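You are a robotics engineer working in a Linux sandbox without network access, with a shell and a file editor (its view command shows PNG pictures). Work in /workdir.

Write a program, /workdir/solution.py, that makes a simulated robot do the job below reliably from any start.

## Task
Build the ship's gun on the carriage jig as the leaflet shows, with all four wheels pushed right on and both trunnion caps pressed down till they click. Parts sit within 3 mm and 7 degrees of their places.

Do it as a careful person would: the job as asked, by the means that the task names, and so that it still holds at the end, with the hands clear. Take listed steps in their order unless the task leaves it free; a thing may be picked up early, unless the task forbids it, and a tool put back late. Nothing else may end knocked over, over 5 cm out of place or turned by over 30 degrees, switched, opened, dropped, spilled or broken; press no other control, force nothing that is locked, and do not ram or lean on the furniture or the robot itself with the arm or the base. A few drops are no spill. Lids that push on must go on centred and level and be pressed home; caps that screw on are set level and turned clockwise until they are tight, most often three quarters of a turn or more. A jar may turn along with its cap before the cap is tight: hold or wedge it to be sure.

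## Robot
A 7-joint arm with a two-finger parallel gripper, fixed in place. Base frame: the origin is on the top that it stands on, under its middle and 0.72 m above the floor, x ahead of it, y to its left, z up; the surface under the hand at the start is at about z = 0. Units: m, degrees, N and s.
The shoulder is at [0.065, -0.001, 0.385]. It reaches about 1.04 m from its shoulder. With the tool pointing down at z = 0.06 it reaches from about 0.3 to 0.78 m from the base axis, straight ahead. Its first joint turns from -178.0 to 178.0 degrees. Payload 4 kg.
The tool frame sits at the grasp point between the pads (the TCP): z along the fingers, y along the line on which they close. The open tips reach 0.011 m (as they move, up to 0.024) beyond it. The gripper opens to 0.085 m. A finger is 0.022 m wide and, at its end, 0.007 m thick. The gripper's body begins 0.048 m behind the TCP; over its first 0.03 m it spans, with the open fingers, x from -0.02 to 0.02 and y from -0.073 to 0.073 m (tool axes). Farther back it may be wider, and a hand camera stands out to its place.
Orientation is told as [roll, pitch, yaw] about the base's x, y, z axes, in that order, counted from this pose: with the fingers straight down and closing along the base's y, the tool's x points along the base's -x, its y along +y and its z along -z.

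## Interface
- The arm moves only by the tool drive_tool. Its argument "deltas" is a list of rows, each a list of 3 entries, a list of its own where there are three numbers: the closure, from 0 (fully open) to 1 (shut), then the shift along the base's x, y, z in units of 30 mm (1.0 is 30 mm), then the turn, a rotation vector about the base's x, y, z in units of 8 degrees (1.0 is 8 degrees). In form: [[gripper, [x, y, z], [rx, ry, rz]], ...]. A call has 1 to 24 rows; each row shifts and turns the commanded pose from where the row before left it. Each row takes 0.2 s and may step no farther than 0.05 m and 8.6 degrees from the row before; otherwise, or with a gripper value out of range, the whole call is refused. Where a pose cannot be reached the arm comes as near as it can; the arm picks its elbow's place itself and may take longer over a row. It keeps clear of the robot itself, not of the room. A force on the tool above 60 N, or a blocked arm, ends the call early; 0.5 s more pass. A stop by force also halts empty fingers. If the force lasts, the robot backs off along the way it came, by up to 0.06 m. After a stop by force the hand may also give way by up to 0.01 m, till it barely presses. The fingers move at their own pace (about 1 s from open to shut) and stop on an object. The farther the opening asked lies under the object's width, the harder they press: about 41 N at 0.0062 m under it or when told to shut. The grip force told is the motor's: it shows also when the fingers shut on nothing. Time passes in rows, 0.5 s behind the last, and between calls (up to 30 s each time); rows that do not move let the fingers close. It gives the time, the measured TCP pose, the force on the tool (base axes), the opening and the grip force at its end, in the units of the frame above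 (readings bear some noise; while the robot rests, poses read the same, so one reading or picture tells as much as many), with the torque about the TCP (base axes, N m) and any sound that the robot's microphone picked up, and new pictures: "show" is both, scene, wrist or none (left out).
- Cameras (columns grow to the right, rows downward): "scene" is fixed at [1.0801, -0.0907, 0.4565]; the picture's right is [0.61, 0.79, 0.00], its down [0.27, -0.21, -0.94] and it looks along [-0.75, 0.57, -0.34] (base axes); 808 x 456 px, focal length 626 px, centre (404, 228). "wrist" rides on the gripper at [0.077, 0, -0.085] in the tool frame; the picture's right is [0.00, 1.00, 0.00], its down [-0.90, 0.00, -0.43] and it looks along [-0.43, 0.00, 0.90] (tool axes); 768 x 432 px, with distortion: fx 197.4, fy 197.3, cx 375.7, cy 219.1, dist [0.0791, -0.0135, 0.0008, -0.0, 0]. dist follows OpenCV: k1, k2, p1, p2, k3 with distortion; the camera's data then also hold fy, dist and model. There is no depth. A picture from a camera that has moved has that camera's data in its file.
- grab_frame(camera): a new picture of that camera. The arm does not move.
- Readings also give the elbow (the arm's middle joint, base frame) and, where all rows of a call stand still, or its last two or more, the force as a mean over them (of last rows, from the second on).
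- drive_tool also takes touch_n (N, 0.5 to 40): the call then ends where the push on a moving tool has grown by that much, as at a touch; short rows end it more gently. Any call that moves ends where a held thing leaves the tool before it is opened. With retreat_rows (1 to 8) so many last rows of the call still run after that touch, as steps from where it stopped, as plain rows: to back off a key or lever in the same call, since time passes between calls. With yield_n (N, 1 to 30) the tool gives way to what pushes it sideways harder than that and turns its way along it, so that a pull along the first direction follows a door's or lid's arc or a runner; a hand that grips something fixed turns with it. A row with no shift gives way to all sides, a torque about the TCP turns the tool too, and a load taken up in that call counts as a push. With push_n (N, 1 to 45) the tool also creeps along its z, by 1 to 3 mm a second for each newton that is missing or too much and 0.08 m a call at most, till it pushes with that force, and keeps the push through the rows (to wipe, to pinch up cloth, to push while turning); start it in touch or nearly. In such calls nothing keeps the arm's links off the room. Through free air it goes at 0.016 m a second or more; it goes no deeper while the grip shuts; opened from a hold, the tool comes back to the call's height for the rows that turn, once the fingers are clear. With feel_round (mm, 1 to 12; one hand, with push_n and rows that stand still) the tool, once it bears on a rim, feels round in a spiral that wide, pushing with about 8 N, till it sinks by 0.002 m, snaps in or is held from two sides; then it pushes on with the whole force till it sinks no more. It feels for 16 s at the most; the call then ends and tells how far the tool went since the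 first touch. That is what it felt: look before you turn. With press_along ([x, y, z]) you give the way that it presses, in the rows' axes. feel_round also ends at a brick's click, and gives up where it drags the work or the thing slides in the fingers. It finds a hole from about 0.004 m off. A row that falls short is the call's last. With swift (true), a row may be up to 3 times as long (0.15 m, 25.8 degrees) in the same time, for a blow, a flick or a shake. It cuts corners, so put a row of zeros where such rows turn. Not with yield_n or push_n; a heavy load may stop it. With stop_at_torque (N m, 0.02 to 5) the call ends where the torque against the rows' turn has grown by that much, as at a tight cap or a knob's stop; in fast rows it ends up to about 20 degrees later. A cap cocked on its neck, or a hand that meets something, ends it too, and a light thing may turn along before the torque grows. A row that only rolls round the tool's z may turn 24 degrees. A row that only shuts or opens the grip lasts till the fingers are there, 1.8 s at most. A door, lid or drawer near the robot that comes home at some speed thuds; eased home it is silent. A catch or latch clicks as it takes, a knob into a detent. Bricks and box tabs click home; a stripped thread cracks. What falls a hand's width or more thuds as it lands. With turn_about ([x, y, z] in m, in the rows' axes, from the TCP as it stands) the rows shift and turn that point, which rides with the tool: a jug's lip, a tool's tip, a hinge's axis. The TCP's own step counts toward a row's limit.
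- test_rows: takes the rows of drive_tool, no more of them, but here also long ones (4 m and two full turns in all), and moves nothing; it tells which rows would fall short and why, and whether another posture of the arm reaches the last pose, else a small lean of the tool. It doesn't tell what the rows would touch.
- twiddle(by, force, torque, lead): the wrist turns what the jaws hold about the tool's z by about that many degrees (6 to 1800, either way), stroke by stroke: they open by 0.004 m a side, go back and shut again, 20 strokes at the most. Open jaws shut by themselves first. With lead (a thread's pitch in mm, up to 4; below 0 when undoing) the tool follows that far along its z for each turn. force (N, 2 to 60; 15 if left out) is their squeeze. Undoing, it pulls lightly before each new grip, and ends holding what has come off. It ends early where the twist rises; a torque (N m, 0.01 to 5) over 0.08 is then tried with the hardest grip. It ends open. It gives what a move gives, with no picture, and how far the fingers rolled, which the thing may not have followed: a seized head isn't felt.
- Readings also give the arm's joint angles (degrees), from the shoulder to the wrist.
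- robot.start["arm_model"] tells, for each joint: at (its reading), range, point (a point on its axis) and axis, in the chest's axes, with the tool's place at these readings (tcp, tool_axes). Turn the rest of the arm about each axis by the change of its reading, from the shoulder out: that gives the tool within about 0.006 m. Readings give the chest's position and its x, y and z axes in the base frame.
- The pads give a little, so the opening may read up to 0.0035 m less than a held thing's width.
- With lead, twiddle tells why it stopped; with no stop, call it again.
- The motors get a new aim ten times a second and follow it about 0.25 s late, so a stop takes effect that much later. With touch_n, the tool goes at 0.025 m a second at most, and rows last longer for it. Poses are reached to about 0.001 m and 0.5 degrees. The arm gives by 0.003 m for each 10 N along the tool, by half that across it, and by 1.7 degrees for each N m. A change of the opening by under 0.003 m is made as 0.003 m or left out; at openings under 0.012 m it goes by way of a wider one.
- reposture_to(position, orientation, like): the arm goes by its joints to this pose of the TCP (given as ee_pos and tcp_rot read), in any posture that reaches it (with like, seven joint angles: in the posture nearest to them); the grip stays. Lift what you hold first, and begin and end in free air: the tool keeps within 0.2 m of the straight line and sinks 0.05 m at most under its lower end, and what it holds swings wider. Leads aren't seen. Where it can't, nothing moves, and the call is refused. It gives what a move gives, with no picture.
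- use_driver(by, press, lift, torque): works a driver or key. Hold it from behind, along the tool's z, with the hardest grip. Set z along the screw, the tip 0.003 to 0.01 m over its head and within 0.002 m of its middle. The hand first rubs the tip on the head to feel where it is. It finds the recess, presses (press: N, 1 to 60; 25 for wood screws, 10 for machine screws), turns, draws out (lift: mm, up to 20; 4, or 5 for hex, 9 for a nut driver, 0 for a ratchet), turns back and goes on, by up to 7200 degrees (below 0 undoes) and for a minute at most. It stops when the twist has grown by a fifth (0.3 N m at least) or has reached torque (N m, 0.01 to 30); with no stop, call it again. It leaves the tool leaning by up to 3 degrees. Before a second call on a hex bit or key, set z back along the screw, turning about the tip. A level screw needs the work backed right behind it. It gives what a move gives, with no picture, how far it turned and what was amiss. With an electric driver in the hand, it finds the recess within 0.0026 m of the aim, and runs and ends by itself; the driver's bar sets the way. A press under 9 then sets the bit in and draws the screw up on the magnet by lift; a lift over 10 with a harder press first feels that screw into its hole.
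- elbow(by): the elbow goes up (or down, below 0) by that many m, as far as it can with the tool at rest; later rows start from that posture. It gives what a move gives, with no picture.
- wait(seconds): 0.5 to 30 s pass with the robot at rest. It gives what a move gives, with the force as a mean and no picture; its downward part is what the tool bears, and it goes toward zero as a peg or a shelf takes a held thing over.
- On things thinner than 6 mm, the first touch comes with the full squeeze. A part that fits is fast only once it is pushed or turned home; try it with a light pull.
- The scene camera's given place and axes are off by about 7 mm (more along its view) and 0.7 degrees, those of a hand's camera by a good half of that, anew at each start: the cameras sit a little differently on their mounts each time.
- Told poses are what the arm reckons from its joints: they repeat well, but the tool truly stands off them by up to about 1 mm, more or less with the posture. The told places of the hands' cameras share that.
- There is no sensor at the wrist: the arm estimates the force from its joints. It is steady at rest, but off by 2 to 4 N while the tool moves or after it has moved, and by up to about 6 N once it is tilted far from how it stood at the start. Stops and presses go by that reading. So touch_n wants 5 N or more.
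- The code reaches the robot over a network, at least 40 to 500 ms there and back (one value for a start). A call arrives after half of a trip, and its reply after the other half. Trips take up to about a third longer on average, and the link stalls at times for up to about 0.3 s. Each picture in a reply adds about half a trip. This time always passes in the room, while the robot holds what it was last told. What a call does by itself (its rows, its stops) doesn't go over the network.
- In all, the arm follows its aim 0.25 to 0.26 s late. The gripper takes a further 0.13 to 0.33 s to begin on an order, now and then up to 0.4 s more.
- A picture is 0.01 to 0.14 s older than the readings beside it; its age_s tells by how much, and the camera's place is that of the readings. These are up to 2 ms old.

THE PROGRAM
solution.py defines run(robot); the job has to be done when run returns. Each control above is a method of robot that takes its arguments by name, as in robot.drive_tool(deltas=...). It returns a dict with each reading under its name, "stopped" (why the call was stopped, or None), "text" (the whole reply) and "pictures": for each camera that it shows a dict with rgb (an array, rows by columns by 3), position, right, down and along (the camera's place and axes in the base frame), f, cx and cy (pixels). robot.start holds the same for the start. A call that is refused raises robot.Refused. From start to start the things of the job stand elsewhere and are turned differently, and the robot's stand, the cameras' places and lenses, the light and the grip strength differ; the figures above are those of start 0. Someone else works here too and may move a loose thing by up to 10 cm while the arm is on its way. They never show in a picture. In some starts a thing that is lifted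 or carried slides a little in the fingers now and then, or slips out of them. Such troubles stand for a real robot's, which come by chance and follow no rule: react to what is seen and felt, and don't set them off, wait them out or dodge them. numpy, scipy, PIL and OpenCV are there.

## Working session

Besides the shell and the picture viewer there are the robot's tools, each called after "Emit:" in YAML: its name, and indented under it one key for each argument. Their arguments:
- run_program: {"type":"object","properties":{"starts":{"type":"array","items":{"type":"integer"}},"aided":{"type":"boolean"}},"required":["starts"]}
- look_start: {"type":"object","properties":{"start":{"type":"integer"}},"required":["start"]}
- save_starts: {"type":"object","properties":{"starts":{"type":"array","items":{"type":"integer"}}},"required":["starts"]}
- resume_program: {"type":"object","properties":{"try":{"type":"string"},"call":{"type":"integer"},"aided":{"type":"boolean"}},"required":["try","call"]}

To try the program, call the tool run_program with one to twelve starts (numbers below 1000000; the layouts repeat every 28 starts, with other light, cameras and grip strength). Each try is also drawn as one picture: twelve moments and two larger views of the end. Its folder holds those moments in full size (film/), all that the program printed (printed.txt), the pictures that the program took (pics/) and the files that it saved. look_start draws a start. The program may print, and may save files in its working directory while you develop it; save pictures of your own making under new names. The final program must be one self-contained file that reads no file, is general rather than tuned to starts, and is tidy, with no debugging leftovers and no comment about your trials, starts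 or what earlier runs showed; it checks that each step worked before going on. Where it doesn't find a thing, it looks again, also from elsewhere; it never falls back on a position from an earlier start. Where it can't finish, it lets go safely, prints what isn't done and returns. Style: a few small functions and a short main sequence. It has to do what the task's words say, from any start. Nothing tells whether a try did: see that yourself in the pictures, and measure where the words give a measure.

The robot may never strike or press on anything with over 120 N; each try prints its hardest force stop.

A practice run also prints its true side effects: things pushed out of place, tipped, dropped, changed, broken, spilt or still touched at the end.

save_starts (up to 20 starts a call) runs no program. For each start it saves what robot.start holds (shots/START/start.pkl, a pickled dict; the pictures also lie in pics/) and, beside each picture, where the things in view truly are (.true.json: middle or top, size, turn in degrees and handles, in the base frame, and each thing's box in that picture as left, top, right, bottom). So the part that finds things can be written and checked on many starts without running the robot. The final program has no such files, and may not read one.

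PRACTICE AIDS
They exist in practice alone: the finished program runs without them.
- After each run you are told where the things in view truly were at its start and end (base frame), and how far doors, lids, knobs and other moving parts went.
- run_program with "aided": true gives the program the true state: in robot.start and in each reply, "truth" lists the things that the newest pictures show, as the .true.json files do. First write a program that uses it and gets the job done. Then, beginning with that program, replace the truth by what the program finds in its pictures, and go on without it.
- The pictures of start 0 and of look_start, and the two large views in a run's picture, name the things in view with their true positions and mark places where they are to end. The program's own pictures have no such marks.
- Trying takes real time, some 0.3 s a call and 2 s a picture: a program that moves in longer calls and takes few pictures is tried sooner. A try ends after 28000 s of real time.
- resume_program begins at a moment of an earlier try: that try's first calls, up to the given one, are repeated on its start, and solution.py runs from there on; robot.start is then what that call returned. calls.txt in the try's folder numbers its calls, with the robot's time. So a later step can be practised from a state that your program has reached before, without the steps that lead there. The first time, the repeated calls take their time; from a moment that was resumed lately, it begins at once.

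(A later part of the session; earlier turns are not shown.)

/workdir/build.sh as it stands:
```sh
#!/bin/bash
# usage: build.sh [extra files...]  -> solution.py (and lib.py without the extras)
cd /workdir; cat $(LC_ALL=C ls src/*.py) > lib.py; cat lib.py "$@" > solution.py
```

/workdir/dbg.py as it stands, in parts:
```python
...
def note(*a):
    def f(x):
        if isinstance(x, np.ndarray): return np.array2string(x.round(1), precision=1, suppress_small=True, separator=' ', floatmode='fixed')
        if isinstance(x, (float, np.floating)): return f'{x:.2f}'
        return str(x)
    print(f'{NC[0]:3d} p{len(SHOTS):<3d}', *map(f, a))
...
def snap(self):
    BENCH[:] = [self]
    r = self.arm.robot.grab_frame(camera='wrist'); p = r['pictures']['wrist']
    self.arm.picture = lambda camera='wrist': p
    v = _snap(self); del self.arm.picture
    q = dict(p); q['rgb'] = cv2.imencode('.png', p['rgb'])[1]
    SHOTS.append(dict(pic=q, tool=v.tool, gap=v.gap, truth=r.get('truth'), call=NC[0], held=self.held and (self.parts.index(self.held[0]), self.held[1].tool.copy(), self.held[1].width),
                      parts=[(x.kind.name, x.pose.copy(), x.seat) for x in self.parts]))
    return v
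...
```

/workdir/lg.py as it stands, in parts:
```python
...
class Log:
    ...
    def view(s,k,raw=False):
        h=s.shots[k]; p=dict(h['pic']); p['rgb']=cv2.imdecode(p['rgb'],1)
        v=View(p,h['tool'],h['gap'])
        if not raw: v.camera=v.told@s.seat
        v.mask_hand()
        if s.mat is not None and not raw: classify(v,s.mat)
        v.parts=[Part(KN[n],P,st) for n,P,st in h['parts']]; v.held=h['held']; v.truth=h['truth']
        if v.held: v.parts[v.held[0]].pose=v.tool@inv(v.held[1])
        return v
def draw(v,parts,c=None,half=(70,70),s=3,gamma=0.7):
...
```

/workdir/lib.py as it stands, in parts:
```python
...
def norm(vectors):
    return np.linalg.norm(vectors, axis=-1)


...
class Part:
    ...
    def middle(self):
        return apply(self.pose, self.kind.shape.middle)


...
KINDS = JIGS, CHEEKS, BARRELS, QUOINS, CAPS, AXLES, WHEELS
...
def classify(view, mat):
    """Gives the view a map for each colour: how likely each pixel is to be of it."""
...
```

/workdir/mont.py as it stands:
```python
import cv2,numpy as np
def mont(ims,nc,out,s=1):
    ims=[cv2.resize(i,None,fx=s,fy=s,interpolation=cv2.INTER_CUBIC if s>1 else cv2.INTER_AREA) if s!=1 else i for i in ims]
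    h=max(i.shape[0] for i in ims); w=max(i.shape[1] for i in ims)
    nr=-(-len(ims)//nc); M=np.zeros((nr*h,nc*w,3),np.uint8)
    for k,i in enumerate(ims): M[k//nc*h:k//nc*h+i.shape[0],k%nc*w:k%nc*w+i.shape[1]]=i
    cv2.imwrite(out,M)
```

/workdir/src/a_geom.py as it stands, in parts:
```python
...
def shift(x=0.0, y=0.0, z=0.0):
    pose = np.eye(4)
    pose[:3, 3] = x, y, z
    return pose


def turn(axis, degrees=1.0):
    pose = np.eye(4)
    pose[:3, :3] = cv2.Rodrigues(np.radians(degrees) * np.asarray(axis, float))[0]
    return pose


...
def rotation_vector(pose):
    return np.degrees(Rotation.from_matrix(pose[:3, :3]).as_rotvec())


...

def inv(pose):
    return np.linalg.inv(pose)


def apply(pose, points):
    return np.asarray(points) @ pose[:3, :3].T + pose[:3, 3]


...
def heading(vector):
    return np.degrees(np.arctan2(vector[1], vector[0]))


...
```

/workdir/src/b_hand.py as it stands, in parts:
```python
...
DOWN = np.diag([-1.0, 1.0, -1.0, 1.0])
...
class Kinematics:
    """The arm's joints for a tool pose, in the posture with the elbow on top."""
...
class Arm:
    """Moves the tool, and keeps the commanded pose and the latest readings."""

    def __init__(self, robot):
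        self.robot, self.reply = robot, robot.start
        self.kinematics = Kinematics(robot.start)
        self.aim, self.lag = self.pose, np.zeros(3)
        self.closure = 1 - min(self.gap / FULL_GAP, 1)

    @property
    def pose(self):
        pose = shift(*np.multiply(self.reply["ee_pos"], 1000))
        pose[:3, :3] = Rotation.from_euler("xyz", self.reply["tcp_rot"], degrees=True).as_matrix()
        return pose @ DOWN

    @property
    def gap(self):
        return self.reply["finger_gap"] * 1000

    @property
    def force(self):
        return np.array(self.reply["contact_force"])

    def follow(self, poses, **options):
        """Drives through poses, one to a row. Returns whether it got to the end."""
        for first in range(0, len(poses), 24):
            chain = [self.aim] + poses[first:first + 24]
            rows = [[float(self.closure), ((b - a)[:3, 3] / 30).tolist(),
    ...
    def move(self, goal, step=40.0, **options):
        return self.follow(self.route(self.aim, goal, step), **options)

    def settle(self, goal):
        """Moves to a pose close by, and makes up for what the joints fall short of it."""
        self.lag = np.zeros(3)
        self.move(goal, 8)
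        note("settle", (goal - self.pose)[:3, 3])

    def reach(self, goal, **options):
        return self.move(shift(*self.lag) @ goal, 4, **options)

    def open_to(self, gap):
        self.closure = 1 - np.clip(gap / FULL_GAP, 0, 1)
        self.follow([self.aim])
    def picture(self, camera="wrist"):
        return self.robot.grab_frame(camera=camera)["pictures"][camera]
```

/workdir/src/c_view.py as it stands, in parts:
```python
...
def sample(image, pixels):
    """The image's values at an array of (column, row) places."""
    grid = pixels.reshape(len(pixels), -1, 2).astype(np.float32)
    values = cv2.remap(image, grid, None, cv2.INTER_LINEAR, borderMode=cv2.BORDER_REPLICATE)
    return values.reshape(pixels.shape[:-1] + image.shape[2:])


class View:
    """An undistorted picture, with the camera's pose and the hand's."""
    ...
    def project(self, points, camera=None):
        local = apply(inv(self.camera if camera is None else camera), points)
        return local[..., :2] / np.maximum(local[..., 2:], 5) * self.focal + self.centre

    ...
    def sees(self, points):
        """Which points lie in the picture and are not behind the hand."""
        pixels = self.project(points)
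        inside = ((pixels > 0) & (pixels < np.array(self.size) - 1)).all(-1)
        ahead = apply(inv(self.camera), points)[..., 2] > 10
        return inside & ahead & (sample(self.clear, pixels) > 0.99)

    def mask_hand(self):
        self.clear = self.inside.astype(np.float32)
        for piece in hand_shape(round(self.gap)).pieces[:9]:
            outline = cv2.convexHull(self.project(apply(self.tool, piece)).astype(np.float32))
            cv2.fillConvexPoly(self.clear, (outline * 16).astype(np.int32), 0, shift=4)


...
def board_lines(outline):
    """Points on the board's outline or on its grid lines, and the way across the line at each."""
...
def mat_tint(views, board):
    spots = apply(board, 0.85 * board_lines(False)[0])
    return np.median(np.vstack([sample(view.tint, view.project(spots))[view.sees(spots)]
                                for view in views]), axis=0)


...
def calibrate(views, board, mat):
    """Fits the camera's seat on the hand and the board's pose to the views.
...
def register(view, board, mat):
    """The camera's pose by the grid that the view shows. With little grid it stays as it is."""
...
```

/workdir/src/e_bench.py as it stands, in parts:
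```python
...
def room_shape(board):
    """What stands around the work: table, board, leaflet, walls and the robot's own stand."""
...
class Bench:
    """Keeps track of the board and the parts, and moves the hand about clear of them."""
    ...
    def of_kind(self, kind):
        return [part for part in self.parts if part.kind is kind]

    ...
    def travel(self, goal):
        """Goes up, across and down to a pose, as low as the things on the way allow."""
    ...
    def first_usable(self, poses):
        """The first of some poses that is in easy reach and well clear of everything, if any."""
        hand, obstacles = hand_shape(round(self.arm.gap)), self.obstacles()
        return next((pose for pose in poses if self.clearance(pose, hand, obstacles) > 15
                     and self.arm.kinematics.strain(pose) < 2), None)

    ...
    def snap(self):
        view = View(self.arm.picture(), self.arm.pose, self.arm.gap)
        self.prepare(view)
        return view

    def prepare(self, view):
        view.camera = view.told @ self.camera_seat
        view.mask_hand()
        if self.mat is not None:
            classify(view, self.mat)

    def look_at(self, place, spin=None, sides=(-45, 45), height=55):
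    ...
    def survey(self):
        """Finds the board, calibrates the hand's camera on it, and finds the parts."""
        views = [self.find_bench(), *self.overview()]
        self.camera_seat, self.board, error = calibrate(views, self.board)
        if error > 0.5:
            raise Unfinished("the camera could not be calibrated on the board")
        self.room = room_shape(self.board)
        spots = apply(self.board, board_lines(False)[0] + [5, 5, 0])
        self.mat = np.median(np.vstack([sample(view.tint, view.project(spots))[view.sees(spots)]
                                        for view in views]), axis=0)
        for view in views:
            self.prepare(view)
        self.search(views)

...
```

View /workdir/start0/pics/000_scene.png

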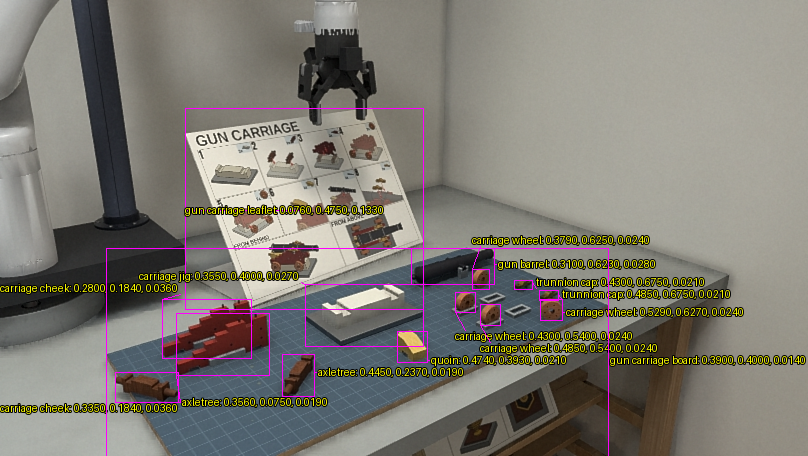

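```bash
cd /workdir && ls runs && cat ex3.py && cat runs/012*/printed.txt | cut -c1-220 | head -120
```

```text
002_start1
004_start0
005_start0
006_start0
007_start0
008_start6
009_start2
009_start4
009_start5
010_start4
010_start8
011_start7
012_start7
013_start7

def note(*a): pass
def run(robot):
    arm=Arm(robot); np.set_printoptions(precision=1,suppress=True,floatmode='fixed',linewidth=200)
    arm.move(shift(z=max(0,340-arm.aim[2,3]))@arm.aim)
    R=np.random.default_rng(0)
    def res(g): return (g-arm.pose)[:3,3]
    def rot(g): return rotation_vector(g@inv(arm.pose))
    def fix(g,k=1): return shift(*k*res(g))@arm.aim
    for trial in range(12):
        g=shift(255+R.uniform(-40,40),450+R.uniform(-50,50),130)@turn(Z,R.choice([-90,-180,-30]))@DOWN
        arm.move(shift(*R.uniform(-60,60,2),40)@g); arm.move(shift(z=15)@g); arm.move(g,8)
        out=[res(g)]; r0=rot(g); mode='ABCD'[trial%4]
        for k in range(3):
            a=fix(g)
            if mode=='A': arm.follow([a])
            if mode=='B': arm.follow([shift(r*np.cos(t*np.pi/2),r*np.sin(t*np.pi/2),0)@a for t,r in enumerate([3,3,3,2.5,2.2,2,1.7,1.4,1.1,.8,.5,.3,0])])
            if mode=='C':
                t=np.cross(Z,unit(g[:3,3]*[1,1,0]-60*X))
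                if k==0: a=arm.aim
                arm.follow([shift(*(t*4+Z*8))@a]*2+[shift(*(t*4+Z*8)*s)@a for s in (.66,.33,0)])
            if mode=='D': arm.follow([fix(g,0.5)]*3)
            out.append(res(g))
        r1=rot(g); down=[]
        for d in (3,6,10):
            arm.move(shift(z=-(4 if d==10 else 3))@arm.aim,4,**({'touch_n':6} if trial>=4 else {})); down.append(res(shift(z=-d)@g))
        print(mode,*out,'| down',*down,'rot',r0,r1)
        if trial==11:
            g=shift(z=-10)@g
            for w in range(3): arm.reply=robot.wait(seconds=1); print(res(g))
 24 p11  seat [  0.9   1.9 -10.6  -0.1  -0.3   0.2] [290.6 448.2   9.0  -0.1   0.0  89.9]
 27 p11  touch 27 [ 0.2 -0.6 26.6] [0.7 1.3 1.0] 0.00
 28 p11  touch 26 [ 0.1 -0.9 25.1] [-1.0  1.5  1.0] 0.00
 29 p11  touch 25 [ 0.1 -0.8 24.3] [-1.5  0.7  1.1] 0.00
 30 p11  touch 24 [ 0.2 -0.8 24.3] [-1.4  0.7  1.5] 0.00
 31 p11  touch 23 [-0.0 -0.8 23.3] [-0.7  0.3  3.1] 0.00
 32 p11  touch 22 [-0.0 -0.8 23.3] [-1.2 -0.3  6.2] 0.00
 33 p11  touch 21 [-0.0 -0.8 23.3] [-1.6 -0.8  8.3] 0.00
 34 p11  touch 20 [ 0.1 -0.8 23.3] [-2.0 -1.3 10.4] 0.00
 36 p11  ['jig', 'cheek', 'cheek', 'barrel', 'quoin', 'trunnion cap', 'trunnion cap', 'axletree', 'axletree', 'wheel', 'wheel', 'wheel', 'wheel']
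 40 p13  plan axletree 0.72 [  0.0   0.0 -36.3   0.0   0.0 -90.0] 28 28
 49 p16  settle [1.6 1.7 1.7]
 51 p16  picked axletree [-0.8  1.5  1.6 -0.0 -0.1 -0.3] 14.10 28.10
 54 p16  settle [1.1 1.7 1.7]
 55 p17  in hand [ 0.2  0.8 -0.1 -0.4 -0.6  0.0] 0.57
 55 p17  jig [-0.5  0.9 -0.0 -0.0 -0.0  0.9]
 56 p17  settle [1.6 1.2 1.1]
 57 p17  !! time: 97.9 | ee_pos: [0.2526, 0.4911, 0.0789] | tcp_rot: [0.1, -0.5, -179.2] | contact_force: [1.4, 1.2, -0.4] | torque: [-0.33, 0.24, 0.13] | finger_gap: 0.0141 | gripper_force: 27.5 | joint angles: [85.8, 5
 57 p17  in 8 [-0.9  1.1 10.2] [-0.1 -0.4  0.0] [ 1.4  1.2 -0.4] stopped in row 1: the force on the tool changed by as much as was asked; the commanded pose now lies on the row's line, as far along as the tool got None
 63 p19  seated [-0.1  3.6  0.8  0.8  4.4  1.0] 0.41 jig [-0.5 -0.6 -0.0 -0.0 -0.0 -0.7]
 63 p19  plan axletree 1.24 [  0.0   0.0 -36.3   0.0   0.0 -90.0] 28 28
 71 p22  settle [ 1.7  1.1 -0.2]
 73 p22  picked axletree [-1.1 -1.7 -0.5 -0.3  0.3  0.1] 14.10 27.20
 76 p22  settle [ 1.9  1.6 -0.1]
 77 p23  in hand [ 1.6  1.0 -0.5 -0.3 -0.5  0.0] 0.56
 77 p23  jig [ 0.9  1.8 -0.0  0.0 -0.0 -0.1]
 78 p23  settle [2.1 1.5 0.3]
 79 p23  !! time: 127.9 | ee_pos: [0.2504, 0.4033, 0.0806] | tcp_rot: [0.0, 0.5, -180.0] | contact_force: [1.0, 0.6, 0.3] | torque: [-0.29, 0.13, 0.04] | finger_gap: 0.0141 | gripper_force: 27.4 | joint angles: [92.1, 53
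 79 p23  in 8 [-1.1  2.4  9.8] [-0.0  0.2 -0.0] [1.0 0.6 0.3] stopped in row 1: the force on the tool changed by as much as was asked; the commanded pose now lies on the row's line, as far along as the tool got None
 85 p25  seated [-0.8  1.7  3.6 -2.3  7.0  1.7] 0.42 jig [ 0.1 -1.6 -0.0 -0.0 -0.0 -0.1]
 85 p25  plan cheek 0.00 [-14.0   0.0 -43.5   0.0   0.0 180.0] 22 22
 93 p28  settle [-0.5  0.4 -0.1]
 95 p28  picked cheek [-1.4  0.1 -0.2  0.2  0.1 -0.1] 8.90 39.00
 98 p28  settle [-0.6  0.7  0.4]
 99 p29  in hand [ 2.2  0.4 -4.6  0.3  2.1  0.4] 0.46
 99 p29  jig [-1.0 -0.1 -0.0  0.0  0.0 -0.0]
100 p29  settle [-1.4  0.5  0.2]
101 p29  in 8 [ 0.9 -1.3 10.2] [-0.1 -0.0 -0.1] [0.9 1.7 4.2] None None
102 p29  !! time: 153.6 | ee_pos: [0.2364, 0.4596, 0.098] | tcp_rot: [0.1, 0.1, -90.0] | contact_force: [1.1, 1.0, 1.7] | torque: [-0.12, -0.03, 0.14] | finger_gap: 0.0089 | gripper_force: 39.0 | joint angles: [84.8, 50.
102 p29  in 5.00 [ 0.5 -0.8 10.3] [-0.1 -0.0 -0.1] [1.1 1.0 1.7] stopped in row 1: the force on the tool changed by as much as was asked; the commanded pose now lies on the row's line, as far along as the tool got None
108 p31  seated [-1.5  1.8  5.2  2.7  0.2 -0.5] 0.00 jig [ 0.1 -0.0 -0.0  0.0 -0.0  0.2]
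108 p31  plan cheek 0.19 [-14.0   0.0 -43.5   0.0   0.0 180.0] 22 22
116 p34  settle [-2.3 -0.1  0.1]
118 p34  picked cheek [-0.1  0.3  0.5  0.4 -0.1  0.0] 8.90 38.60
121 p34  settle [-1.9  0.5 -0.1]
122 p35  in hand [ 3.1  0.4 -4.5  0.2  1.4  0.3] 0.44
122 p35  jig [-0.1  0.0 -0.0 -0.0  0.0 -0.3]
123 p35  settle [-2.3 -0.5 -0.9]
124 p35  in 8 [ 0.8 -3.2 11.9] [-0.1  0.4 -0.2] [2.9 1.4 6.4] None None
125 p35  !! time: 182.7 | ee_pos: [0.2801, 0.4616, 0.0988] | tcp_rot: [0.2, 0.3, -89.8] | contact_force: [0.7, -0.2, 0.8] | torque: [0.03, 0.04, 0.01] | finger_gap: 0.0089 | gripper_force: 38.9 | joint angles: [83.5, 52.
125 p35  in 5.00 [ 1.3 -4.4 11.8] [-0.2  0.4 -0.3] [ 0.7 -0.2  0.8] stopped in row 1: the force on the tool changed by as much as was asked; the commanded pose now lies on the row's line, as far along as the tool got Non
131 p37  seated [ 1.0  2.1  1.1  0.9 -1.1 -3.9] 0.09 jig [ 1.0  0.7 -0.0 -0.0  0.0  0.4]
131 p37  plan wheel 2.30 [ -0.0   9.2 -17.8   7.9  -7.9  89.8] 45 45
139 p40  settle [0.4 0.2 1.7]
141 p40  picked wheel [-0.1  0.4  1.2  0.1 -0.2  0.0] 30.70 38.20
145 p40  settle [-1.0  0.7  2.1]
146 p41  in hand [ 1.9  0.8 -2.8 -0.2  0.6  0.1] 0.61
146 p41  jig [-0.6  0.9 -0.0  0.0 -0.0 -0.1]
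147 p41  settle [-0.2  0.1  1.5]
148 p41  in 13 [ -0.0 -13.9  -2.0] [ 0.2  0.1 -0.4] [ 2.4 -0.7  0.0] None None
149 p41  in 7.50 [ 0.1 -8.0 -1.2] [ 0.2  0.1 -0.4] [ 2.8  0.3 -0.6] None None
150 p41  in 2 [ 0.5 -2.7 -1.5] [ 0.2  0.1 -0.5] [3.1 0.6 0.1] None None
151 p41  in 0 [-0.5 -0.2 -1.8] [ 0.2  0.1 -0.4] [ 2.5 -0.5 -0.8] None None
152 p41  in -2 [-0.3  0.9 -1.8] [ 0.2  0.1 -0.4] [ 1.4 -0.1 -0.1] None None
153 p41  in -4 [ 0.2  3.4 -1.7] [ 0.2  0.1 -0.4] [2.6 0.6 0.4] None None
159 p43  seated [ 1.3 -2.0 -8.3  0.8 -0.8  0.4] 0.71 jig [-0.1  0.3 -0.0 -0.0  0.0 -0.0]
159 p43  plan wheel 2.20 [ -0.0   9.2 -17.8   7.9  -7.9  89.8] 45 45
167 p46  settle [-0.8 -0.9  1.4]
169 p46  picked wheel [ 1.3 -0.9  1.2 -0.1 -0.0  0.0] 30.70 38.20
172 p46  settle [-0.5 -1.3  0.9]
173 p47  in hand [ 2.1  1.0 -2.6 -0.3  0.3 -0.0] 0.69
173 p47  jig [-0.3  6.4  0.0 -0.0 -0.0 -0.3]
174 p47  settle [-1.3 -0.8  1.2]
175 p47  in 13 [  1.1 -14.3  -1.2] [-0.0 -0.0 -0.2] [ 1.0  1.4 -0.3] None None
176 p47  in 7.50 [ 1.5 -8.3 -1.4] [-0.1 -0.0 -0.2] [2.7 0.1 0.1] None None
177 p47  in 2 [ 1.2 -3.0 -1.5] [-0.0 -0.0 -0.2] [ 1.8 -0.1 -1.3] None None
178 p47  in 0 [ 0.9 -1.5 -1.7] [-0.0 -0.0 -0.2] [ 2.7  0.9 -1.3] None None
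179 p47  in -2 [ 1.5  1.1 -1.6] [-0.1 -0.0 -0.2] [ 2.1  0.3 -1.8] None None
180 p47  in -4 [ 1.1  1.7 -1.2] [-0.1  0.2 -0.1] [ 3.7  2.4 -3.4] None None
186 p49  seated [-0.3 -0.0 -7.8  0.8  0.4  2.7] 0.75 jig [ 0.3 -0.9 -0.0  0.0 -0.0 -2.9]
186 p49  plan wheel 2.61 [ -0.0   8.8 -15.3   7.9   7.9 -89.8] 45 45
195 p52  settle [-2.0 -1.0  1.3]
197 p52  picked wheel [-1.3  1.4  0.9 -0.3  0.2  0.0] 30.70 37.80
201 p52  settle [ 4.9 -2.1 -3.6]
202 p53  in hand [  5.3   0.1  -1.5  -0.0 -19.8  -0.0] 0.69
202 p53  jig [ 0.1  0.8 -0.0 -0.0 -0.0  1.9]
203 p53  settle [ 4.0 -2.3 -3.3]
204 p53  !! time: 295.6 | ee_pos: [0.1837, 0.4958, 0.062] | tcp_rot: [-0.2, 9.6, 179.0] | contact_force: [-0.7, 0.2, 1.9] | torque: [0.02, -0.06, 0.13] | finger_gap: 0.0307 | gripper_force: 37.0 | joint angles: [103.9, 5
204 p53  in 13 [ 2.7 19.8  3.8] [ 0.2 -0.6 -0.1] [-0.7  0.2  1.9] stopped in row 1: the force on the tool changed by as much as was asked; the commanded pose now lies on the row's line, as far along as the tool got None
210 p55  seated [-0.4 -0.3 -0.4 10.4 -0.1  6.6] 0.27 jig [ 0.1  0.3 -0.0 -0.0 -0.0 -2.3]
210 p55  plan wheel 2.29 [  0.0  -6.0 -16.6   0.0   0.0 -90.0] 45 45
no clear way
210 p55  plan wheel 2.29 [  0.0  -6.0 -16.6   0.0   0.0 -90.0] 45 45
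no clear way
210 p55  plan wheel 2.29 [  0.0  -6.0 -16.6   0.0   0.0 -90.0] 45 45
no clear way
210 p55  plan wheel 2.29 [  0.0  -6.0 -16.6   0.0   0.0 -90.0] 45 45
no clear way
210 p55  plan wheel 2.29 [  0.0  -6.0 -16.6   0.0   0.0 -90.0] 45 45
no clear way
210 p55  plan wheel 2.29 [  0.0  -6.0 -16.6   0.0   0.0 -90.0] 45 45
no clear way
210 p55  plan quoin 2.99 [ 15.3   0.0 -39.1   0.0  -8.0   0.0] 36 36
218 p58  settle [-0.3  0.3  0.7]
220 p58  picked quoin [ 0.5  0.6  0.2 -0.2 -0.0  0.3] 21.80 38.00
223 p58  settle [-1.5 -0.6  0.1]
224 p59  in hand [ 2.3 -0.1  1.5 -0.0 -2.5 -0.1] 0.64
224 p59  jig [ 1.2 -1.3 -0.0 -0.0  0.0 -2.1]
225 p59  settle [-1.3 -0.3 -0.5]
226 p59  in 16 [ 1.7 -2.2 18.8] [ 0.3 -0.8  0.1] [1.3 3.0 6.5] None None
227 p59  in 9.00 [ 0.6 -1.4 13.5] [ 0.1 -0.8  0.0] [ 1.7  0.4 11.1] None None
228 p59  in 2 [0.6 0.0 6.6] [-0.1 -0.8 -0.2] [-0.1  1.6 12.6] None None
229 p59  in 0 [1.2 0.1 5.3] [-0.1 -0.9 -0.2] [-1.1  0.2 14.5] None None
230 p59  in -2 [1.0 0.3 4.5] [-0.0 -0.9 -0.2] [-1.4 -1.1 16.8] None None
231 p59  !! time: 330.5 | ee_pos: [0.2432, 0.3889, 0.0896] | tcp_rot: [0.0, -8.3, 84.5] | contact_force: [0.4, -0.6, -0.7] | torque: [-0.12, 0.01, 0.01] | finger_gap: 0.0218 | gripper_force: 38.0 | joint angles: [90.5, 4
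231 p59  in -4 [-0.6 -0.5  1.8] [-0.0 -0.3 -0.1] [ 0.4 -0.6 -0.7] stopped in row 1: the force on the tool changed by as much as was asked; the commanded pose now lies on the row's line, as far along as the tool got None
239 p61  seated [-1.3 -3.1  6.8 -7.0 -8.0 11.7] 0.69 jig [-2.2  1.7  0.0  0.0 -0.0 -0.2]
239 p61  plan barrel 0.32 [ 59.5   0.0 -16.0   0.0   0.0 180.0] 40.50 40.50
247 p64  settle [-1.4 -0.4  1.6]
249 p64  picked barrel [ 1.3  1.1  0.8 -0.1  0.3  0.0] 27.40 31.80
```

```bash
cd /workdir && python3 tab.py | cut -c1-330; cat tab.py; cat shots/0/pics/*wrist.true.json | head -50
```

```text
== 0 board [0.39 0.4 ] 90.0 ee [0.12 0.51 0.28] cam [ 1.08 -0.09  0.46] 15
     axle(-325,34,19;-148,t0) axle(-163,-55,19;-51,t0) ch(-216,110) ch(-216,55) ji(-0,35) w whee(225,11,24;-176,t0) w whee(227,-139,24;-41,t0) ba(223,80) leaf(75,314,133;9,t0) quoi(-7,-84,21;-96,t0) ca(275,-40) ca(275,-95)
== 1 board [0.29 0.45] 90.0 ee [0.5  0.23 0.34] cam [ 0.67 -0.26  0.52] 13
     axle(53,-101,19;-130,t0) axle(-173,-9,19;115,t0) ch(-216,110) ch(-216,55) whee(163,-20,24;-174,t0) whee(259,-2,24;-113,t0) whee(165,-134,24;-154,t0) w ba(224,80) quoi(-70,-112,21;-50,t0) ca(275,-40) ca(275,-95)
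== 2 board [0.29 0.45] 90.0 ee [-0.01  0.43  0.25] cam [ 0.66 -0.27  0.42] 15
     axle(85,-188,7;-73,t90) axle(-41,-134,19;-134,t0) ch ch ji w whee(212,-3,24;-5,t0) w whee(250,-151,24;-150,t0) ba leaf(46,316,133;3,t0) quoi(-276,-97,21;-23,t0) ca ca
== 3 board [0.34 0.45] 90.0 ee [0.03 0.49 0.33] cam [ 0.98 -0.26  0.36] 15
     axle(-361,-114,15;88,t10) axle(-41,-85,19;-71,t0) ch ch ji w w w whee(251,-142,24;68,t0) ba leaf(3,295,133;-2,t0) quoi(-234,-161,21;171,t0) ca ca
== 4 board [0.4  0.44] 180.0 ee [0.54 0.02 0.27] cam [1.25 1.3  0.58] 13
     axle(-306,-57,19;100,t0) axle(-186,-140,19;54,t0) ch ch whee(163,-5,24;156,t0) w whee(161,-200,5;-16,t90) w ba leaf(-101,302,133;4,t0) quoi(1,-144,21;38,t0) ca ca
== 5 board [0.34 0.4 ] 90.0 ee [0.29 0.46 0.28] cam [ 1.31 -0.41  0.53] 15
     axle(12,-100,19;141,t0) axle(-259,-152,19;-54,t0) ch ch ji w whee(212,-9,24;32,t0) w whee(236,-152,24;-61,t0) barr(194,116,23;38,t24) leaf(115,328,133;5,t0) quoi(-347,-105,16;-34,t18) ca ca
== 6 board [0.24 0.45] 90.0 ee [0.12 0.44 0.34] cam [ 0.62 -0.25  0.44] 15
     axle(-139,-102,19;-59,t0) axle(-169,15,19;87,t0) ch ch ji w w w w ba leaf(109,321,133;-4,t0) quoi(-89,-186,12;-52,t0) ca ca
== 7 board [0.29 0.45] 90.0 ee [0.14 0.43 0.32] cam [ 0.95 -0.12  0.38] 15
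     axle(-210,-72,19;-23,t0) axle(-296,16,19;82,t0) ch ch ji w whee(236,15,24;162,t0) w whee(210,-126,24;-4,t0) ba leaf(-17,323,133;1,t0) quoi(-209,-155,21;123,t0) ca ca
== 8 board [0.24 0.45] 90.0 ee [0.06 0.46 0.33] cam [ 0.52 -0.4   0.35] 15
     axle(-138,-176,7;97,t90) axle(-339,38,19;17,t0) ch ch ji w whee(260,-7,24;122,t0) whee(158,-156,24;21,t0) w ba leaf(77,297,133;2,t0) quoi(-95,-90,21;3,t0) ca ca
== 9 board [0.4  0.44] 180.0 ee [0.54 0.08 0.35] cam [1.02 0.98 0.53] 13
     axle(-68,-159,17;143,t8) axle(-140,-12,19;-86,t0) ch ch w whee(246,-6,24;-17,t0) w w barr(-17,129,22;1,t21) leaf(-70,324,133;3,t0) quoi(-228,-154,21;73,t0) ca ca
== 10 board [0.24 0.45] 90.0 ee [0.3  0.38 0.28] cam [ 0.54 -0.32  0.46] 15
     axle(-158,-4,19;72,t0) axle(20,-159,19;-74,t0) ch ch ji w whee(213,-11,24;120,t0) whee(180,-181,15;55,t0) whee(240,-134,24;161,t0) barr(163,142,22;176,t1) leaf(1,318,133;-4,t0) quoi(-258,-151,21;-121,t0) ca ca
== 11 board [0.34 0.4 ] 90.0 ee [0.22 0.4  0.36] cam [ 0.81 -0.36  0.36] 15
     axle(-242,-182,7;8,t90) axle(-2,-57,19;117,t0) ch ch ji whee(146,0,24;70,t0) whee(249,-13,24;11,t0) w whee(216,-124,24;-166,t0) ba leaf(91,311,133;-8,t0) quoi(-74,-130,21;101,t0) ca ca
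== 12 board [0.4  0.44] 180.0 ee [0.14 0.54 0.25] cam [1.12 0.98 0.46] 14
     axle(-328,55,19;-174,t0) axle(-334,-132,17;-50,t9) ch ch ji w w w w barr(197,146,22;-173,t20) quoi(-46,-54,21;94,t0) ca ca
== 13 board [0.29 0.45] 90.0 ee [-0.03  0.46  0.29] cam [ 0.8  -0.58  0.51] 14
     axle(-44,-145,19;-13,t0) axle(-210,-142,19;76,t0) ch ch ji whee(145,-7,24;54,t0) whee(232,14,24;84,t0) whee(149,-162,24;68,t0) whee(235,-115,24;-100,t0) barr(231,130,22;169,t11) leaf(26,307,133;-2,t0) quoi(-147,-23,21;47,t0) ca
== 14 board [0.29 0.4 ] 90.0 ee [0.04 0.46 0.29] cam [ 0.74 -0.31  0.51] 15
     axle(-338,-9,16;76,t8) axle(-315,-95,19;-105,t0) ch ch ji w w w whee(218,-114,24;162,t0) ba leaf(69,318,133;-1,t0) quoi(-127,-171,19;-92,t18) ca ca
== 15 board [ 0.523 -0.043] 135.0 ee [ 0.4  -0.37  0.34] cam [ 1.41 -0.17  0.35] 14
     axle(-327,0,17;-116,t6) axle(-42,-100,19;-120,t0) ch ch ji w w whee(111,-176,15;9,t0) whee(254,-143,24;-126,t0) barr(145,77,25;74,t11) leaf(-11,328,133;-11,t0) quoi(-163,-147,21;-80,t0) ca ca
== 16 board [0.29 0.4 ] 90.0 ee [0.46 0.35 0.27] cam [ 0.81 -0.37  0.33] 14
     axle(-14,-42,19;-97,t0) axle(-334,-103,17;-75,t7) ch ch ji whee(166,4,24;-97,t0) whee(260,3,24;80,t0) whee(164,-135,24;-144,t0) w ba quoi(-101,-100,21;-117,t0) ca ca
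== 17 board [0.4  0.44] 180.0 ee [0.33 0.32 0.36] cam [1.28 0.52 0.35] 15
     axle(56,-142,19;-174,t0) axle(-93,-158,19;-89,t0) ch ch ji w w whee(153,-118,24;83,t0) whee(233,-127,24;-112,t0) barr(258,105,22;94,t11) leaf(-29,323,133;-5,t0) quoi(-293,14,21;-23,t0) ca ca
== 18 board [ 0.45 -0.24] 0.0 ee [ 0.44 -0.34  0.31] cam [-0.33 -0.64  0.46] 14
     axle(-338,6,19;11,t0) axle(-259,-60,19;-105,t0) ch ch ji whee(148,5,24;-30,t0) w w w barr(212,79,23;-174,t11) quoi(-104,9,21;97,t0) ca ca
== 19 board [0.34 0.4 ] 90.0 ee [0.22 0.46 0.3 ] cam [ 0.95 -0.29  0.45] 15
     axle(132,-149,19;-69,t0) axle(-238,-93,19;-17,t0) ch ch ji w whee(226,4,24;141,t0) w whee(229,-131,24;39,t0) ba leaf(65,293,133;-3,t0) quoi(-364,-50,11;99,t90) ca ca
== 20 board [0.29 0.4 ] 90.0 ee [0.4  0.27 0.33] cam [ 0.81 -0.27  0.4 ] 14
     axle(-282,-17,19;-173,t0) axle(-50,-184,7;-96,t90) ch ch ji whee(165,14,24;-73,t0) whee(244,1,24;161,t0) whee(168,-149,24;-29,t0) whee(237,-141,24;-139,t0) ba quoi(-31,-71,21;-154,t0) ca ca
== 21 board [0.24 0.45] 90.0 ee [0.14 0.52 0.27] cam [ 0.71 -0.3   0.41] 15
     axle(-45,-179,15;51,t10) axle(-177,-19,19;118,t0) ch ch ji w whee(229,13,24;114,t0) w w barr(86,148,22;8,t11) leaf(6,331,133;7,t0) quoi(-293,-112,21;-176,t0) ca ca
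== 22 board [0.34 0.4 ] 90.0 ee [0.43 0.24 0.28] cam [ 0.77 -0.28  0.55] 14
     axle(-222,5,19;-75,t0) axle(46,-84,19;-106,t0) ch ch ji w whee(260,3,24;-108,t0) w w barr(250,131,22;-16,t2) quoi(-252,-121,21;93,t0) ca ca
== 23 board [0.24 0.45] 90.0 ee [0.3  0.33 0.33] cam [ 0.82 -0.21  0.35] 14
     axle(57,-173,15;105,t11) axle(-168,-181,7;-92,t90) ch ch ji w whee(210,3,24;152,t0) w whee(230,-139,24;69,t0) ba quoi(-136,5,21;-124,t0) ca ca
== 24 board [0.34 0.4 ] 90.0 ee [0.54 0.01 0.3 ] cam [ 0.73 -0.48  0.36] 12
     axle(-317,-138,19;174,t0) axle(-413,11,10;-167,t0) ch ch w w w whee(210,-130,24;-175,t0) ba quoi(-265,3,21;163,t0) ca ca
== 25 board [0.488 0.078] 45.0 ee [ 0.49 -0.31  0.28] cam [ 0.29 -1.08  0.55] 12
     axle(53,-76,19;67,t0) axle(-245,1,19;86,t0) ch ch w w whee(147,-124,24;-114,t0) whee(220,-144,24;14,t0) barr(168,77,22;117,t12) quoi(-22,-148,21;172,t0) ca ca
== 26 board [0.34 0.4 ] 90.0 ee [0.54 0.08 0.26] cam [ 1.   -0.22  0.32] 12
     axle(-173,-91,19;144,t0) axle(19,-109,19;170,t0) ch ch w whee(257,11,24;-50,t0) whee(147,-126,24;-137,t0) w ba quoi(-309,8,21;-171,t0) ca ca
== 27 board [0.4  0.34] 180.0 ee [0.4  0.17 0.3 ] cam [1.45 0.91 0.66] 15
     axle(-219,-171,15;-150,t10) axle(-65,-164,16;-38,t11) ch ch ji w whee(225,-12,24;9,t0) whee(161,-135,24;-127,t0) whee(224,-148,24;-58,t0) barr(186,96,22;-19,t11) leaf(-64,298,133;0,t0) quoi(-320,-69,21;93,t0) ca ca
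import json,pickle,sys,numpy as np
def things(s):
    L=json.load(open(f'shots/{s}/pics/000_scene.true.json'))['things']
    for t in json.load(open(f'shots/{s}/pics/000_wrist.true.json'))['things']:
        if not any(u['centre']==t['centre'] for u in L): L.append(t)
    return L
if __name__=='__main__':
  for s in range(28):
    d=pickle.load(open(f'shots/{s}/start.pkl','rb'))
    L=things(s)
    N={t['name']:t for t in L}
    ch=[t for t in L if t['name']=='carriage cheek']
    if 'gun carriage board' in N:
        b=N['gun carriage board']; c=np.array(b['centre'][:2]); y=b['yaw']
    else:
        cp=[t for t in L if t['name']=='trunnion cap']
        y=cp[0]['yaw']; R=np.array([[np.cos(np.radians(y)),-np.sin(np.radians(y))],[np.sin(np.radians(y)),np.cos(np.radians(y))]])
        c=np.mean([t['centre'][:2] for t in cp],0)-R@[0.275,-0.0675]
    R=np.array([[np.cos(np.radians(y)),-np.sin(np.radians(y))],[np.sin(np.radians(y)),np.cos(np.radians(y))]])
    p=d['pictures']['scene']
    print('==',s,'board',c.round(3),y,'ee',np.round(d['ee_pos'],2),'cam',p['position'].round(2),len(L))
    o=''
    for t in sorted(L,key=lambda t:t['name']):
        q=R.T@(np.array(t['centre'][:2])-c)*1000
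        n=t['name'].split()[-1]
        if n=='board': continue
        key=(n,round(q[0]),round(q[1]))
        yy=(t['yaw']-y+180)%360-180
        if n in('cheek','cap','jig','barrel','wheel') and yy==0 and t['tilt']==0: 
            if n in ('wheel',): o+=' w'
            elif n in('cheek','cap','jig','barrel'): o+=f" {n[:2]}({q[0]:.0f},{q[1]:.0f})" if s<2 else ' '+n[:2]
            continue
        o+=f" {n[:4]}({q[0]:.0f},{q[1]:.0f},{t['centre'][2]*1000:.0f};{yy:.0f},t{t['tilt']})"
    print('   ',o)
{"time_s": 0.0, "things": [{"name": "axletree", "centre": [0.356, 0.075, 0.019], "size": [0.014, 0.09, 0.02], "yaw": -58.0, "tilt": 0, "foot_top_z": [0.009, 0.029], "box": [144, 270, 190, 302]}, {"name": "carriage cheek", "centre": [0.28, 0.184, 0.036], "size": [0.126, 0.009, 0.053], "yaw": 90.0, "tilt": 0, "foot_top_z": [0.009, 0.062], "box": [173, 249, 248, 270]}, {"name": "axletree", "centre": [0.445, 0.237, 0.019], "size": [0.014, 0.09, 0.02], "yaw": 39.0, "tilt": 0, "foot_top_z": [0.009, 0.029]}, {"name": "carriage cheek", "centre": [0.335, 0.184, 0.036], "size": [0.126, 0.009, 0.053], "yaw": 90.0, "tilt": 0, "foot_top_z": [0.009, 0.062], "box": [184, 270, 255, 293]}, {"name": "carriage wheel", "centre": [0.43, 0.54, 0.024], "size": [0.031, 0.01, 0.031], "yaw": 90.0, "tilt": 0, "foot_top_z": [0.009, 0.04], "box": [382, 302, 396, 315]}, {"name": "carriage wheel", "centre": [0.379, 0.625, 0.024], "size": [0.031, 0.01, 0.031], "yaw": -86.0, "tilt": 0, "foot_top_z": [0.009, 0.04], "box": [420, 283, 436, 298]}, {"name": "carriage wheel", "centre": [0.485, 0.54, 0.024], "size": [0.031, 0.01, 0.031], "yaw": 90.0, "tilt": 0, "foot_top_z": [0.009, 0.04], "box": [382, 319, 395, 332]}, {"name": "carriage wheel", "centre": [0.529, 0.627, 0.024], "size": [0.031, 0.01, 0.031], "yaw":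 49.0, "tilt": 0, "foot_top_z": [0.009, 0.04], "box": [416, 328, 429, 344]}, {"name": "quoin", "centre": [0.474, 0.393, 0.021], "size": [0.05, 0.022, 0.023], "yaw": -6.0, "tilt": 0, "foot_top_z": [0.009, 0.032], "box": [322, 311, 334, 328]}, {"name": "gun barrel", "centre": [0.31, 0.623, 0.028], "size": [0.189, 0.048, 0.03], "yaw": 90.0, "tilt": 0, "foot_top_z": [0.013, 0.043], "box": [385, 255, 480, 278]}, {"name": "trunnion cap", "centre": [0.43, 0.675, 0.021], "size": [0.034, 0.009, 0.01], "yaw": 90.0, "tilt": 0, "foot_top_z": [0.016, 0.026], "box": [439, 302, 455, 309]}, {"name": "trunnion cap", "centre": [0.485, 0.675, 0.021], "size": [0.034, 0.009, 0.01], "yaw": 90.0, "tilt": 0, "foot_top_z": [0.016, 0.026], "box": [436, 319, 451, 325]}, {"name": "gun carriage leaflet", "centre": [0.076, 0.475, 0.133], "size": [0.42, 0.193, 0.265], "yaw": 99.0, "tilt": 0, "foot_top_z": [0.0, 0.265], "box": [-31, -4, 783, 216]}, {"name": "carriage jig", "centre": [0.355, 0.4, 0.027], "size": [0.15, 0.1, 0.035], "yaw": 90.0, "tilt": 0, "foot_top_z": [0.009, 0.044], "box": [287, 260, 361, 298]}, {"name": "gun carriage board", "centre": [0.39, 0.4, 0.014], "size": [0.68, 0.33, 0.028], "yaw": 90.0, "tilt": 0, "foot_top_z": [0.0, 0.028], "box": [130, 224, 496, 346]}]}
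```

```bash
cd /workdir && export OMP_NUM_THREADS=1 OPENBLAS_NUM_THREADS=1 && python3 - <<'E'
from lg import *
L=Log('012')
ims=[]
for k,c in [(11,'jig'),(12,'jig'),(25,'cheek'),(27,'cheek')]:
    v=L.view(k); v.camera=register(v,L.board,L.mat)
    ps=[p for p in v.parts if p.kind.name==c]
    p=min(ps,key=lambda p:norm(p.middle-v.tool[:3,3]))
    ims.append(draw(v,[],p.middle,(115,85),4,0.8))
mont(ims,2,'v/a.png')
E
```

```text
(no output)
```

View /workdir/v/a.png

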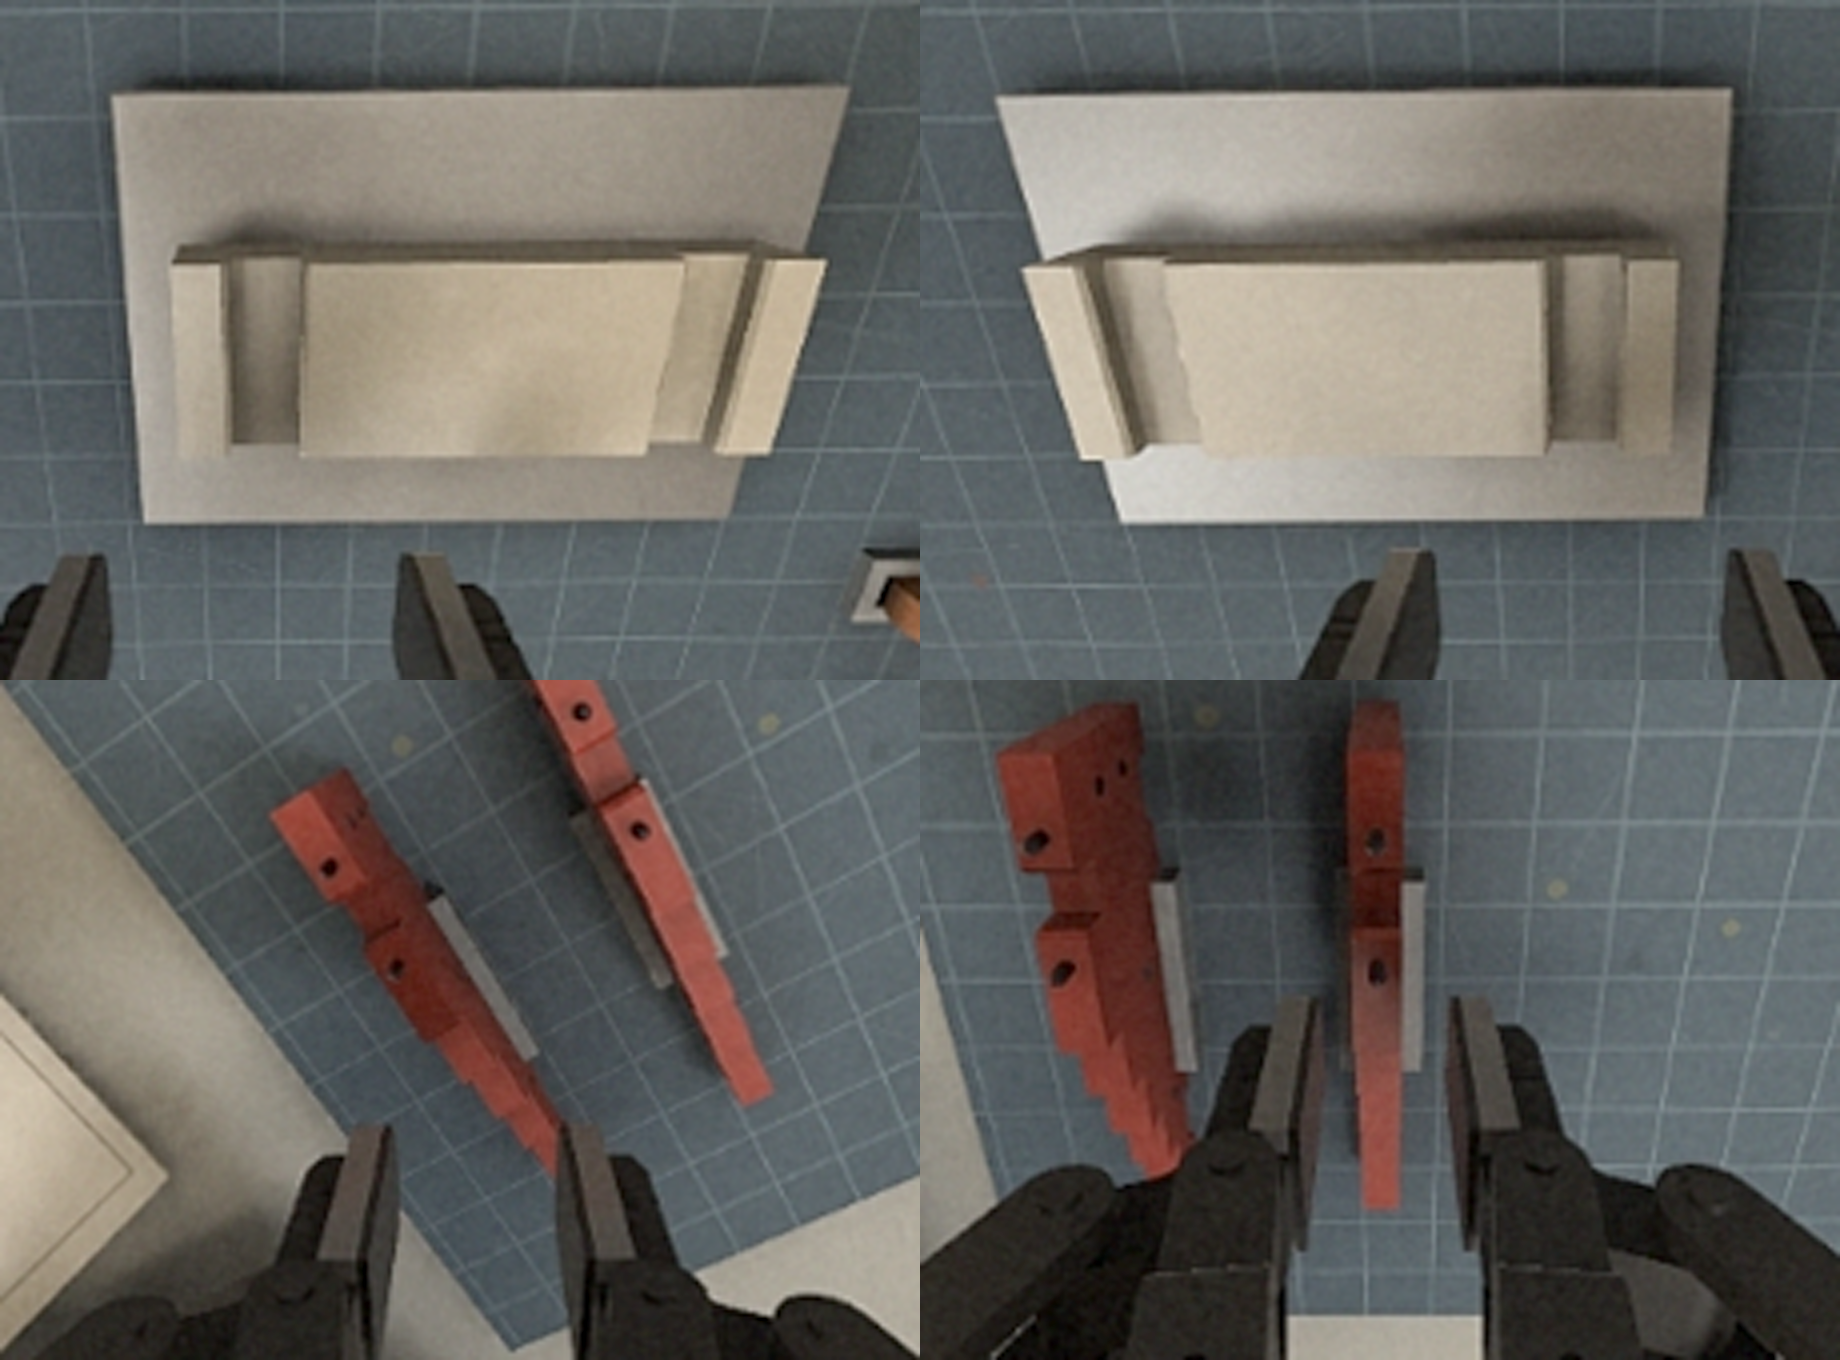

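```bash
cd /workdir && export OMP_NUM_THREADS=1 OPENBLAS_NUM_THREADS=1 && python3 - <<'E'
import re
def sub(f,a,b):
    s=open(f).read(); assert s.count(a)==1,(f,a,s.count(a)); open(f,'w').write(s.replace(a,b))
sub('src/b_hand.py','''        self.kinematics = Kinematics(robot.start)
        self.aim, self.lag = self.pose, np.zeros(3)
''','''        self.kinematics = Kinematics(robot.start)
        self.drift = np.zeros(6)
        self.aim = self.pose
''')
sub('src/b_hand.py','''    @property
    def pose(self):
        pose = shift(''','''    @property
    def told(self):
        pose = shift(''')
sub('src/b_hand.py','''    @property
    def gap(self):''','''    @property
    def pose(self):
        return displaced(self.told, self.drift)

    def correct(self, pose):
        """Takes note of where the tool truly is."""
        self.aim = displaced(self.aim, displacement(self.pose, pose))
        self.drift = displacement(self.told, pose)

    @property
    def gap(self):''')
sub('src/b_hand.py','''        self.lag = np.zeros(3)
        self.move(goal, 8)
        note("settle", (goal - self.pose)[:3, 3])

    def reach(self, goal, **options):
        return self.move(shift(*self.lag) @ goal, 4, **options)
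''','''        self.move(goal, 8)
        for _ in range(6):
            miss = displacement(self.pose, goal)
            if norm(miss[:3]) < 0.45 and norm(miss[3:]) < 0.4:
                break
            self.follow([displaced(goal, 0.7 * miss.clip(-3, 3))])
            self.aim = goal
''')
sub('src/a_geom.py','''def inv(pose):''','''def displacement(a, b):
    """The shift and the turn that lead from pose a to pose b, in the base's axes."""
    return np.r_[(b - a)[:3, 3], rotation_vector(b @ inv(a))]


def displaced(pose, change):
    return shift(*pose[:3, 3] + change[:3]) @ turn(change[3:]) @ shift(*-pose[:3, 3]) @ pose


def inv(pose):''')
sub('src/e_bench.py','''        view = View(self.arm.picture(), self.arm.pose, self.arm.gap)
        self.prepare(view)
        return view

    def prepare(self, view):
        view.camera = view.told @ self.camera_seat
        view.mask_hand()
        if self.mat is not None:
            classify(view, self.mat)
''','''        """A new view. Once the camera is calibrated, it also tells where the hand truly is."""
        view = View(self.arm.picture(), self.arm.told, self.arm.gap)
        view.mask_hand()
        if self.mat is not None:
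            self.prepare(view)
            self.arm.correct(view.tool)
        return view

    def prepare(self, view):
        view.camera = reckoned = view.told @ self.camera_seat
        view.mask_hand()
        view.camera = register(view, self.board, self.mat)
        view.tool = view.camera @ inv(reckoned) @ view.tool
        classify(view, self.mat)
''')
sub('src/e_bench.py','''        self.camera_seat, self.board, error = calibrate(views, self.board)
''','''        self.camera_seat, self.board, error = calibrate(views, self.board, mat_tint(views, self.board))
''')
sub('src/e_bench.py','''        self.room = room_shape(self.board)
        spots = apply(self.board, board_lines(False)[0] + [5, 5, 0])
        self.mat = np.median(np.vstack([sample(view.tint, view.project(spots))[view.sees(spots)]
                                        for view in views]), axis=0)
''','''        self.room, self.mat = room_shape(self.board), mat_tint(views, self.board)
''')
sub('dbg.py',"SHOTS.append(dict(pic=q, tool=v.tool,","SHOTS.append(dict(pic=q, tool=self.arm.told,")
sub('lg.py','''        if not raw: v.camera=v.told@s.seat
        v.mask_hand()
        if s.mat is not None and not raw: classify(v,s.mat)
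''','''        v.mask_hand(); s.camera_seat=s.seat
        if s.mat is not None and not raw: Bench.prepare(s,v)
''')
open('tmp_meas.py','w').write('''

def run(robot):
    bench = Bench(robot); bench.survey(); arm = bench.arm
    for kind in KINDS:
        ps = bench.of_kind(kind)
        if not ps: note('missing', kind.name); continue
        part = min(ps, key=lambda p: abs(norm(p.middle[:2]) - 520))
        top = np.r_[part.middle[:2], apply(part.pose, part.kind.shape.hull)[:, 2].max()]
        h = heading(part.pose[:3, 0]); poses = []
        for spin in range(0, 360, 45):
            for lean in ((28,) if spin % 90 else (-10, 28)):
                p = bench.first_usable(shift(*top) @ turn(Z, h + spin) @ turn(Y, -l) @ shift(25, 0, r) @ DOWN for l in (lean, lean * 0.6) for r in (35, 50, 70))
                if p is not None: poses.append(p)
        n0 = len(SHOTS)
        for p in sorted(poses, key=arm.kinematics.winding):
            try: bench.travel(p); bench.snap()
            except Mishap as m: note(m)
        note(kind.name, bench.parts.index(part), n0, len(SHOTS), arm.drift)
''')
E
./build.sh tmp_meas.py dbg.py
```

```text
(no output)
```

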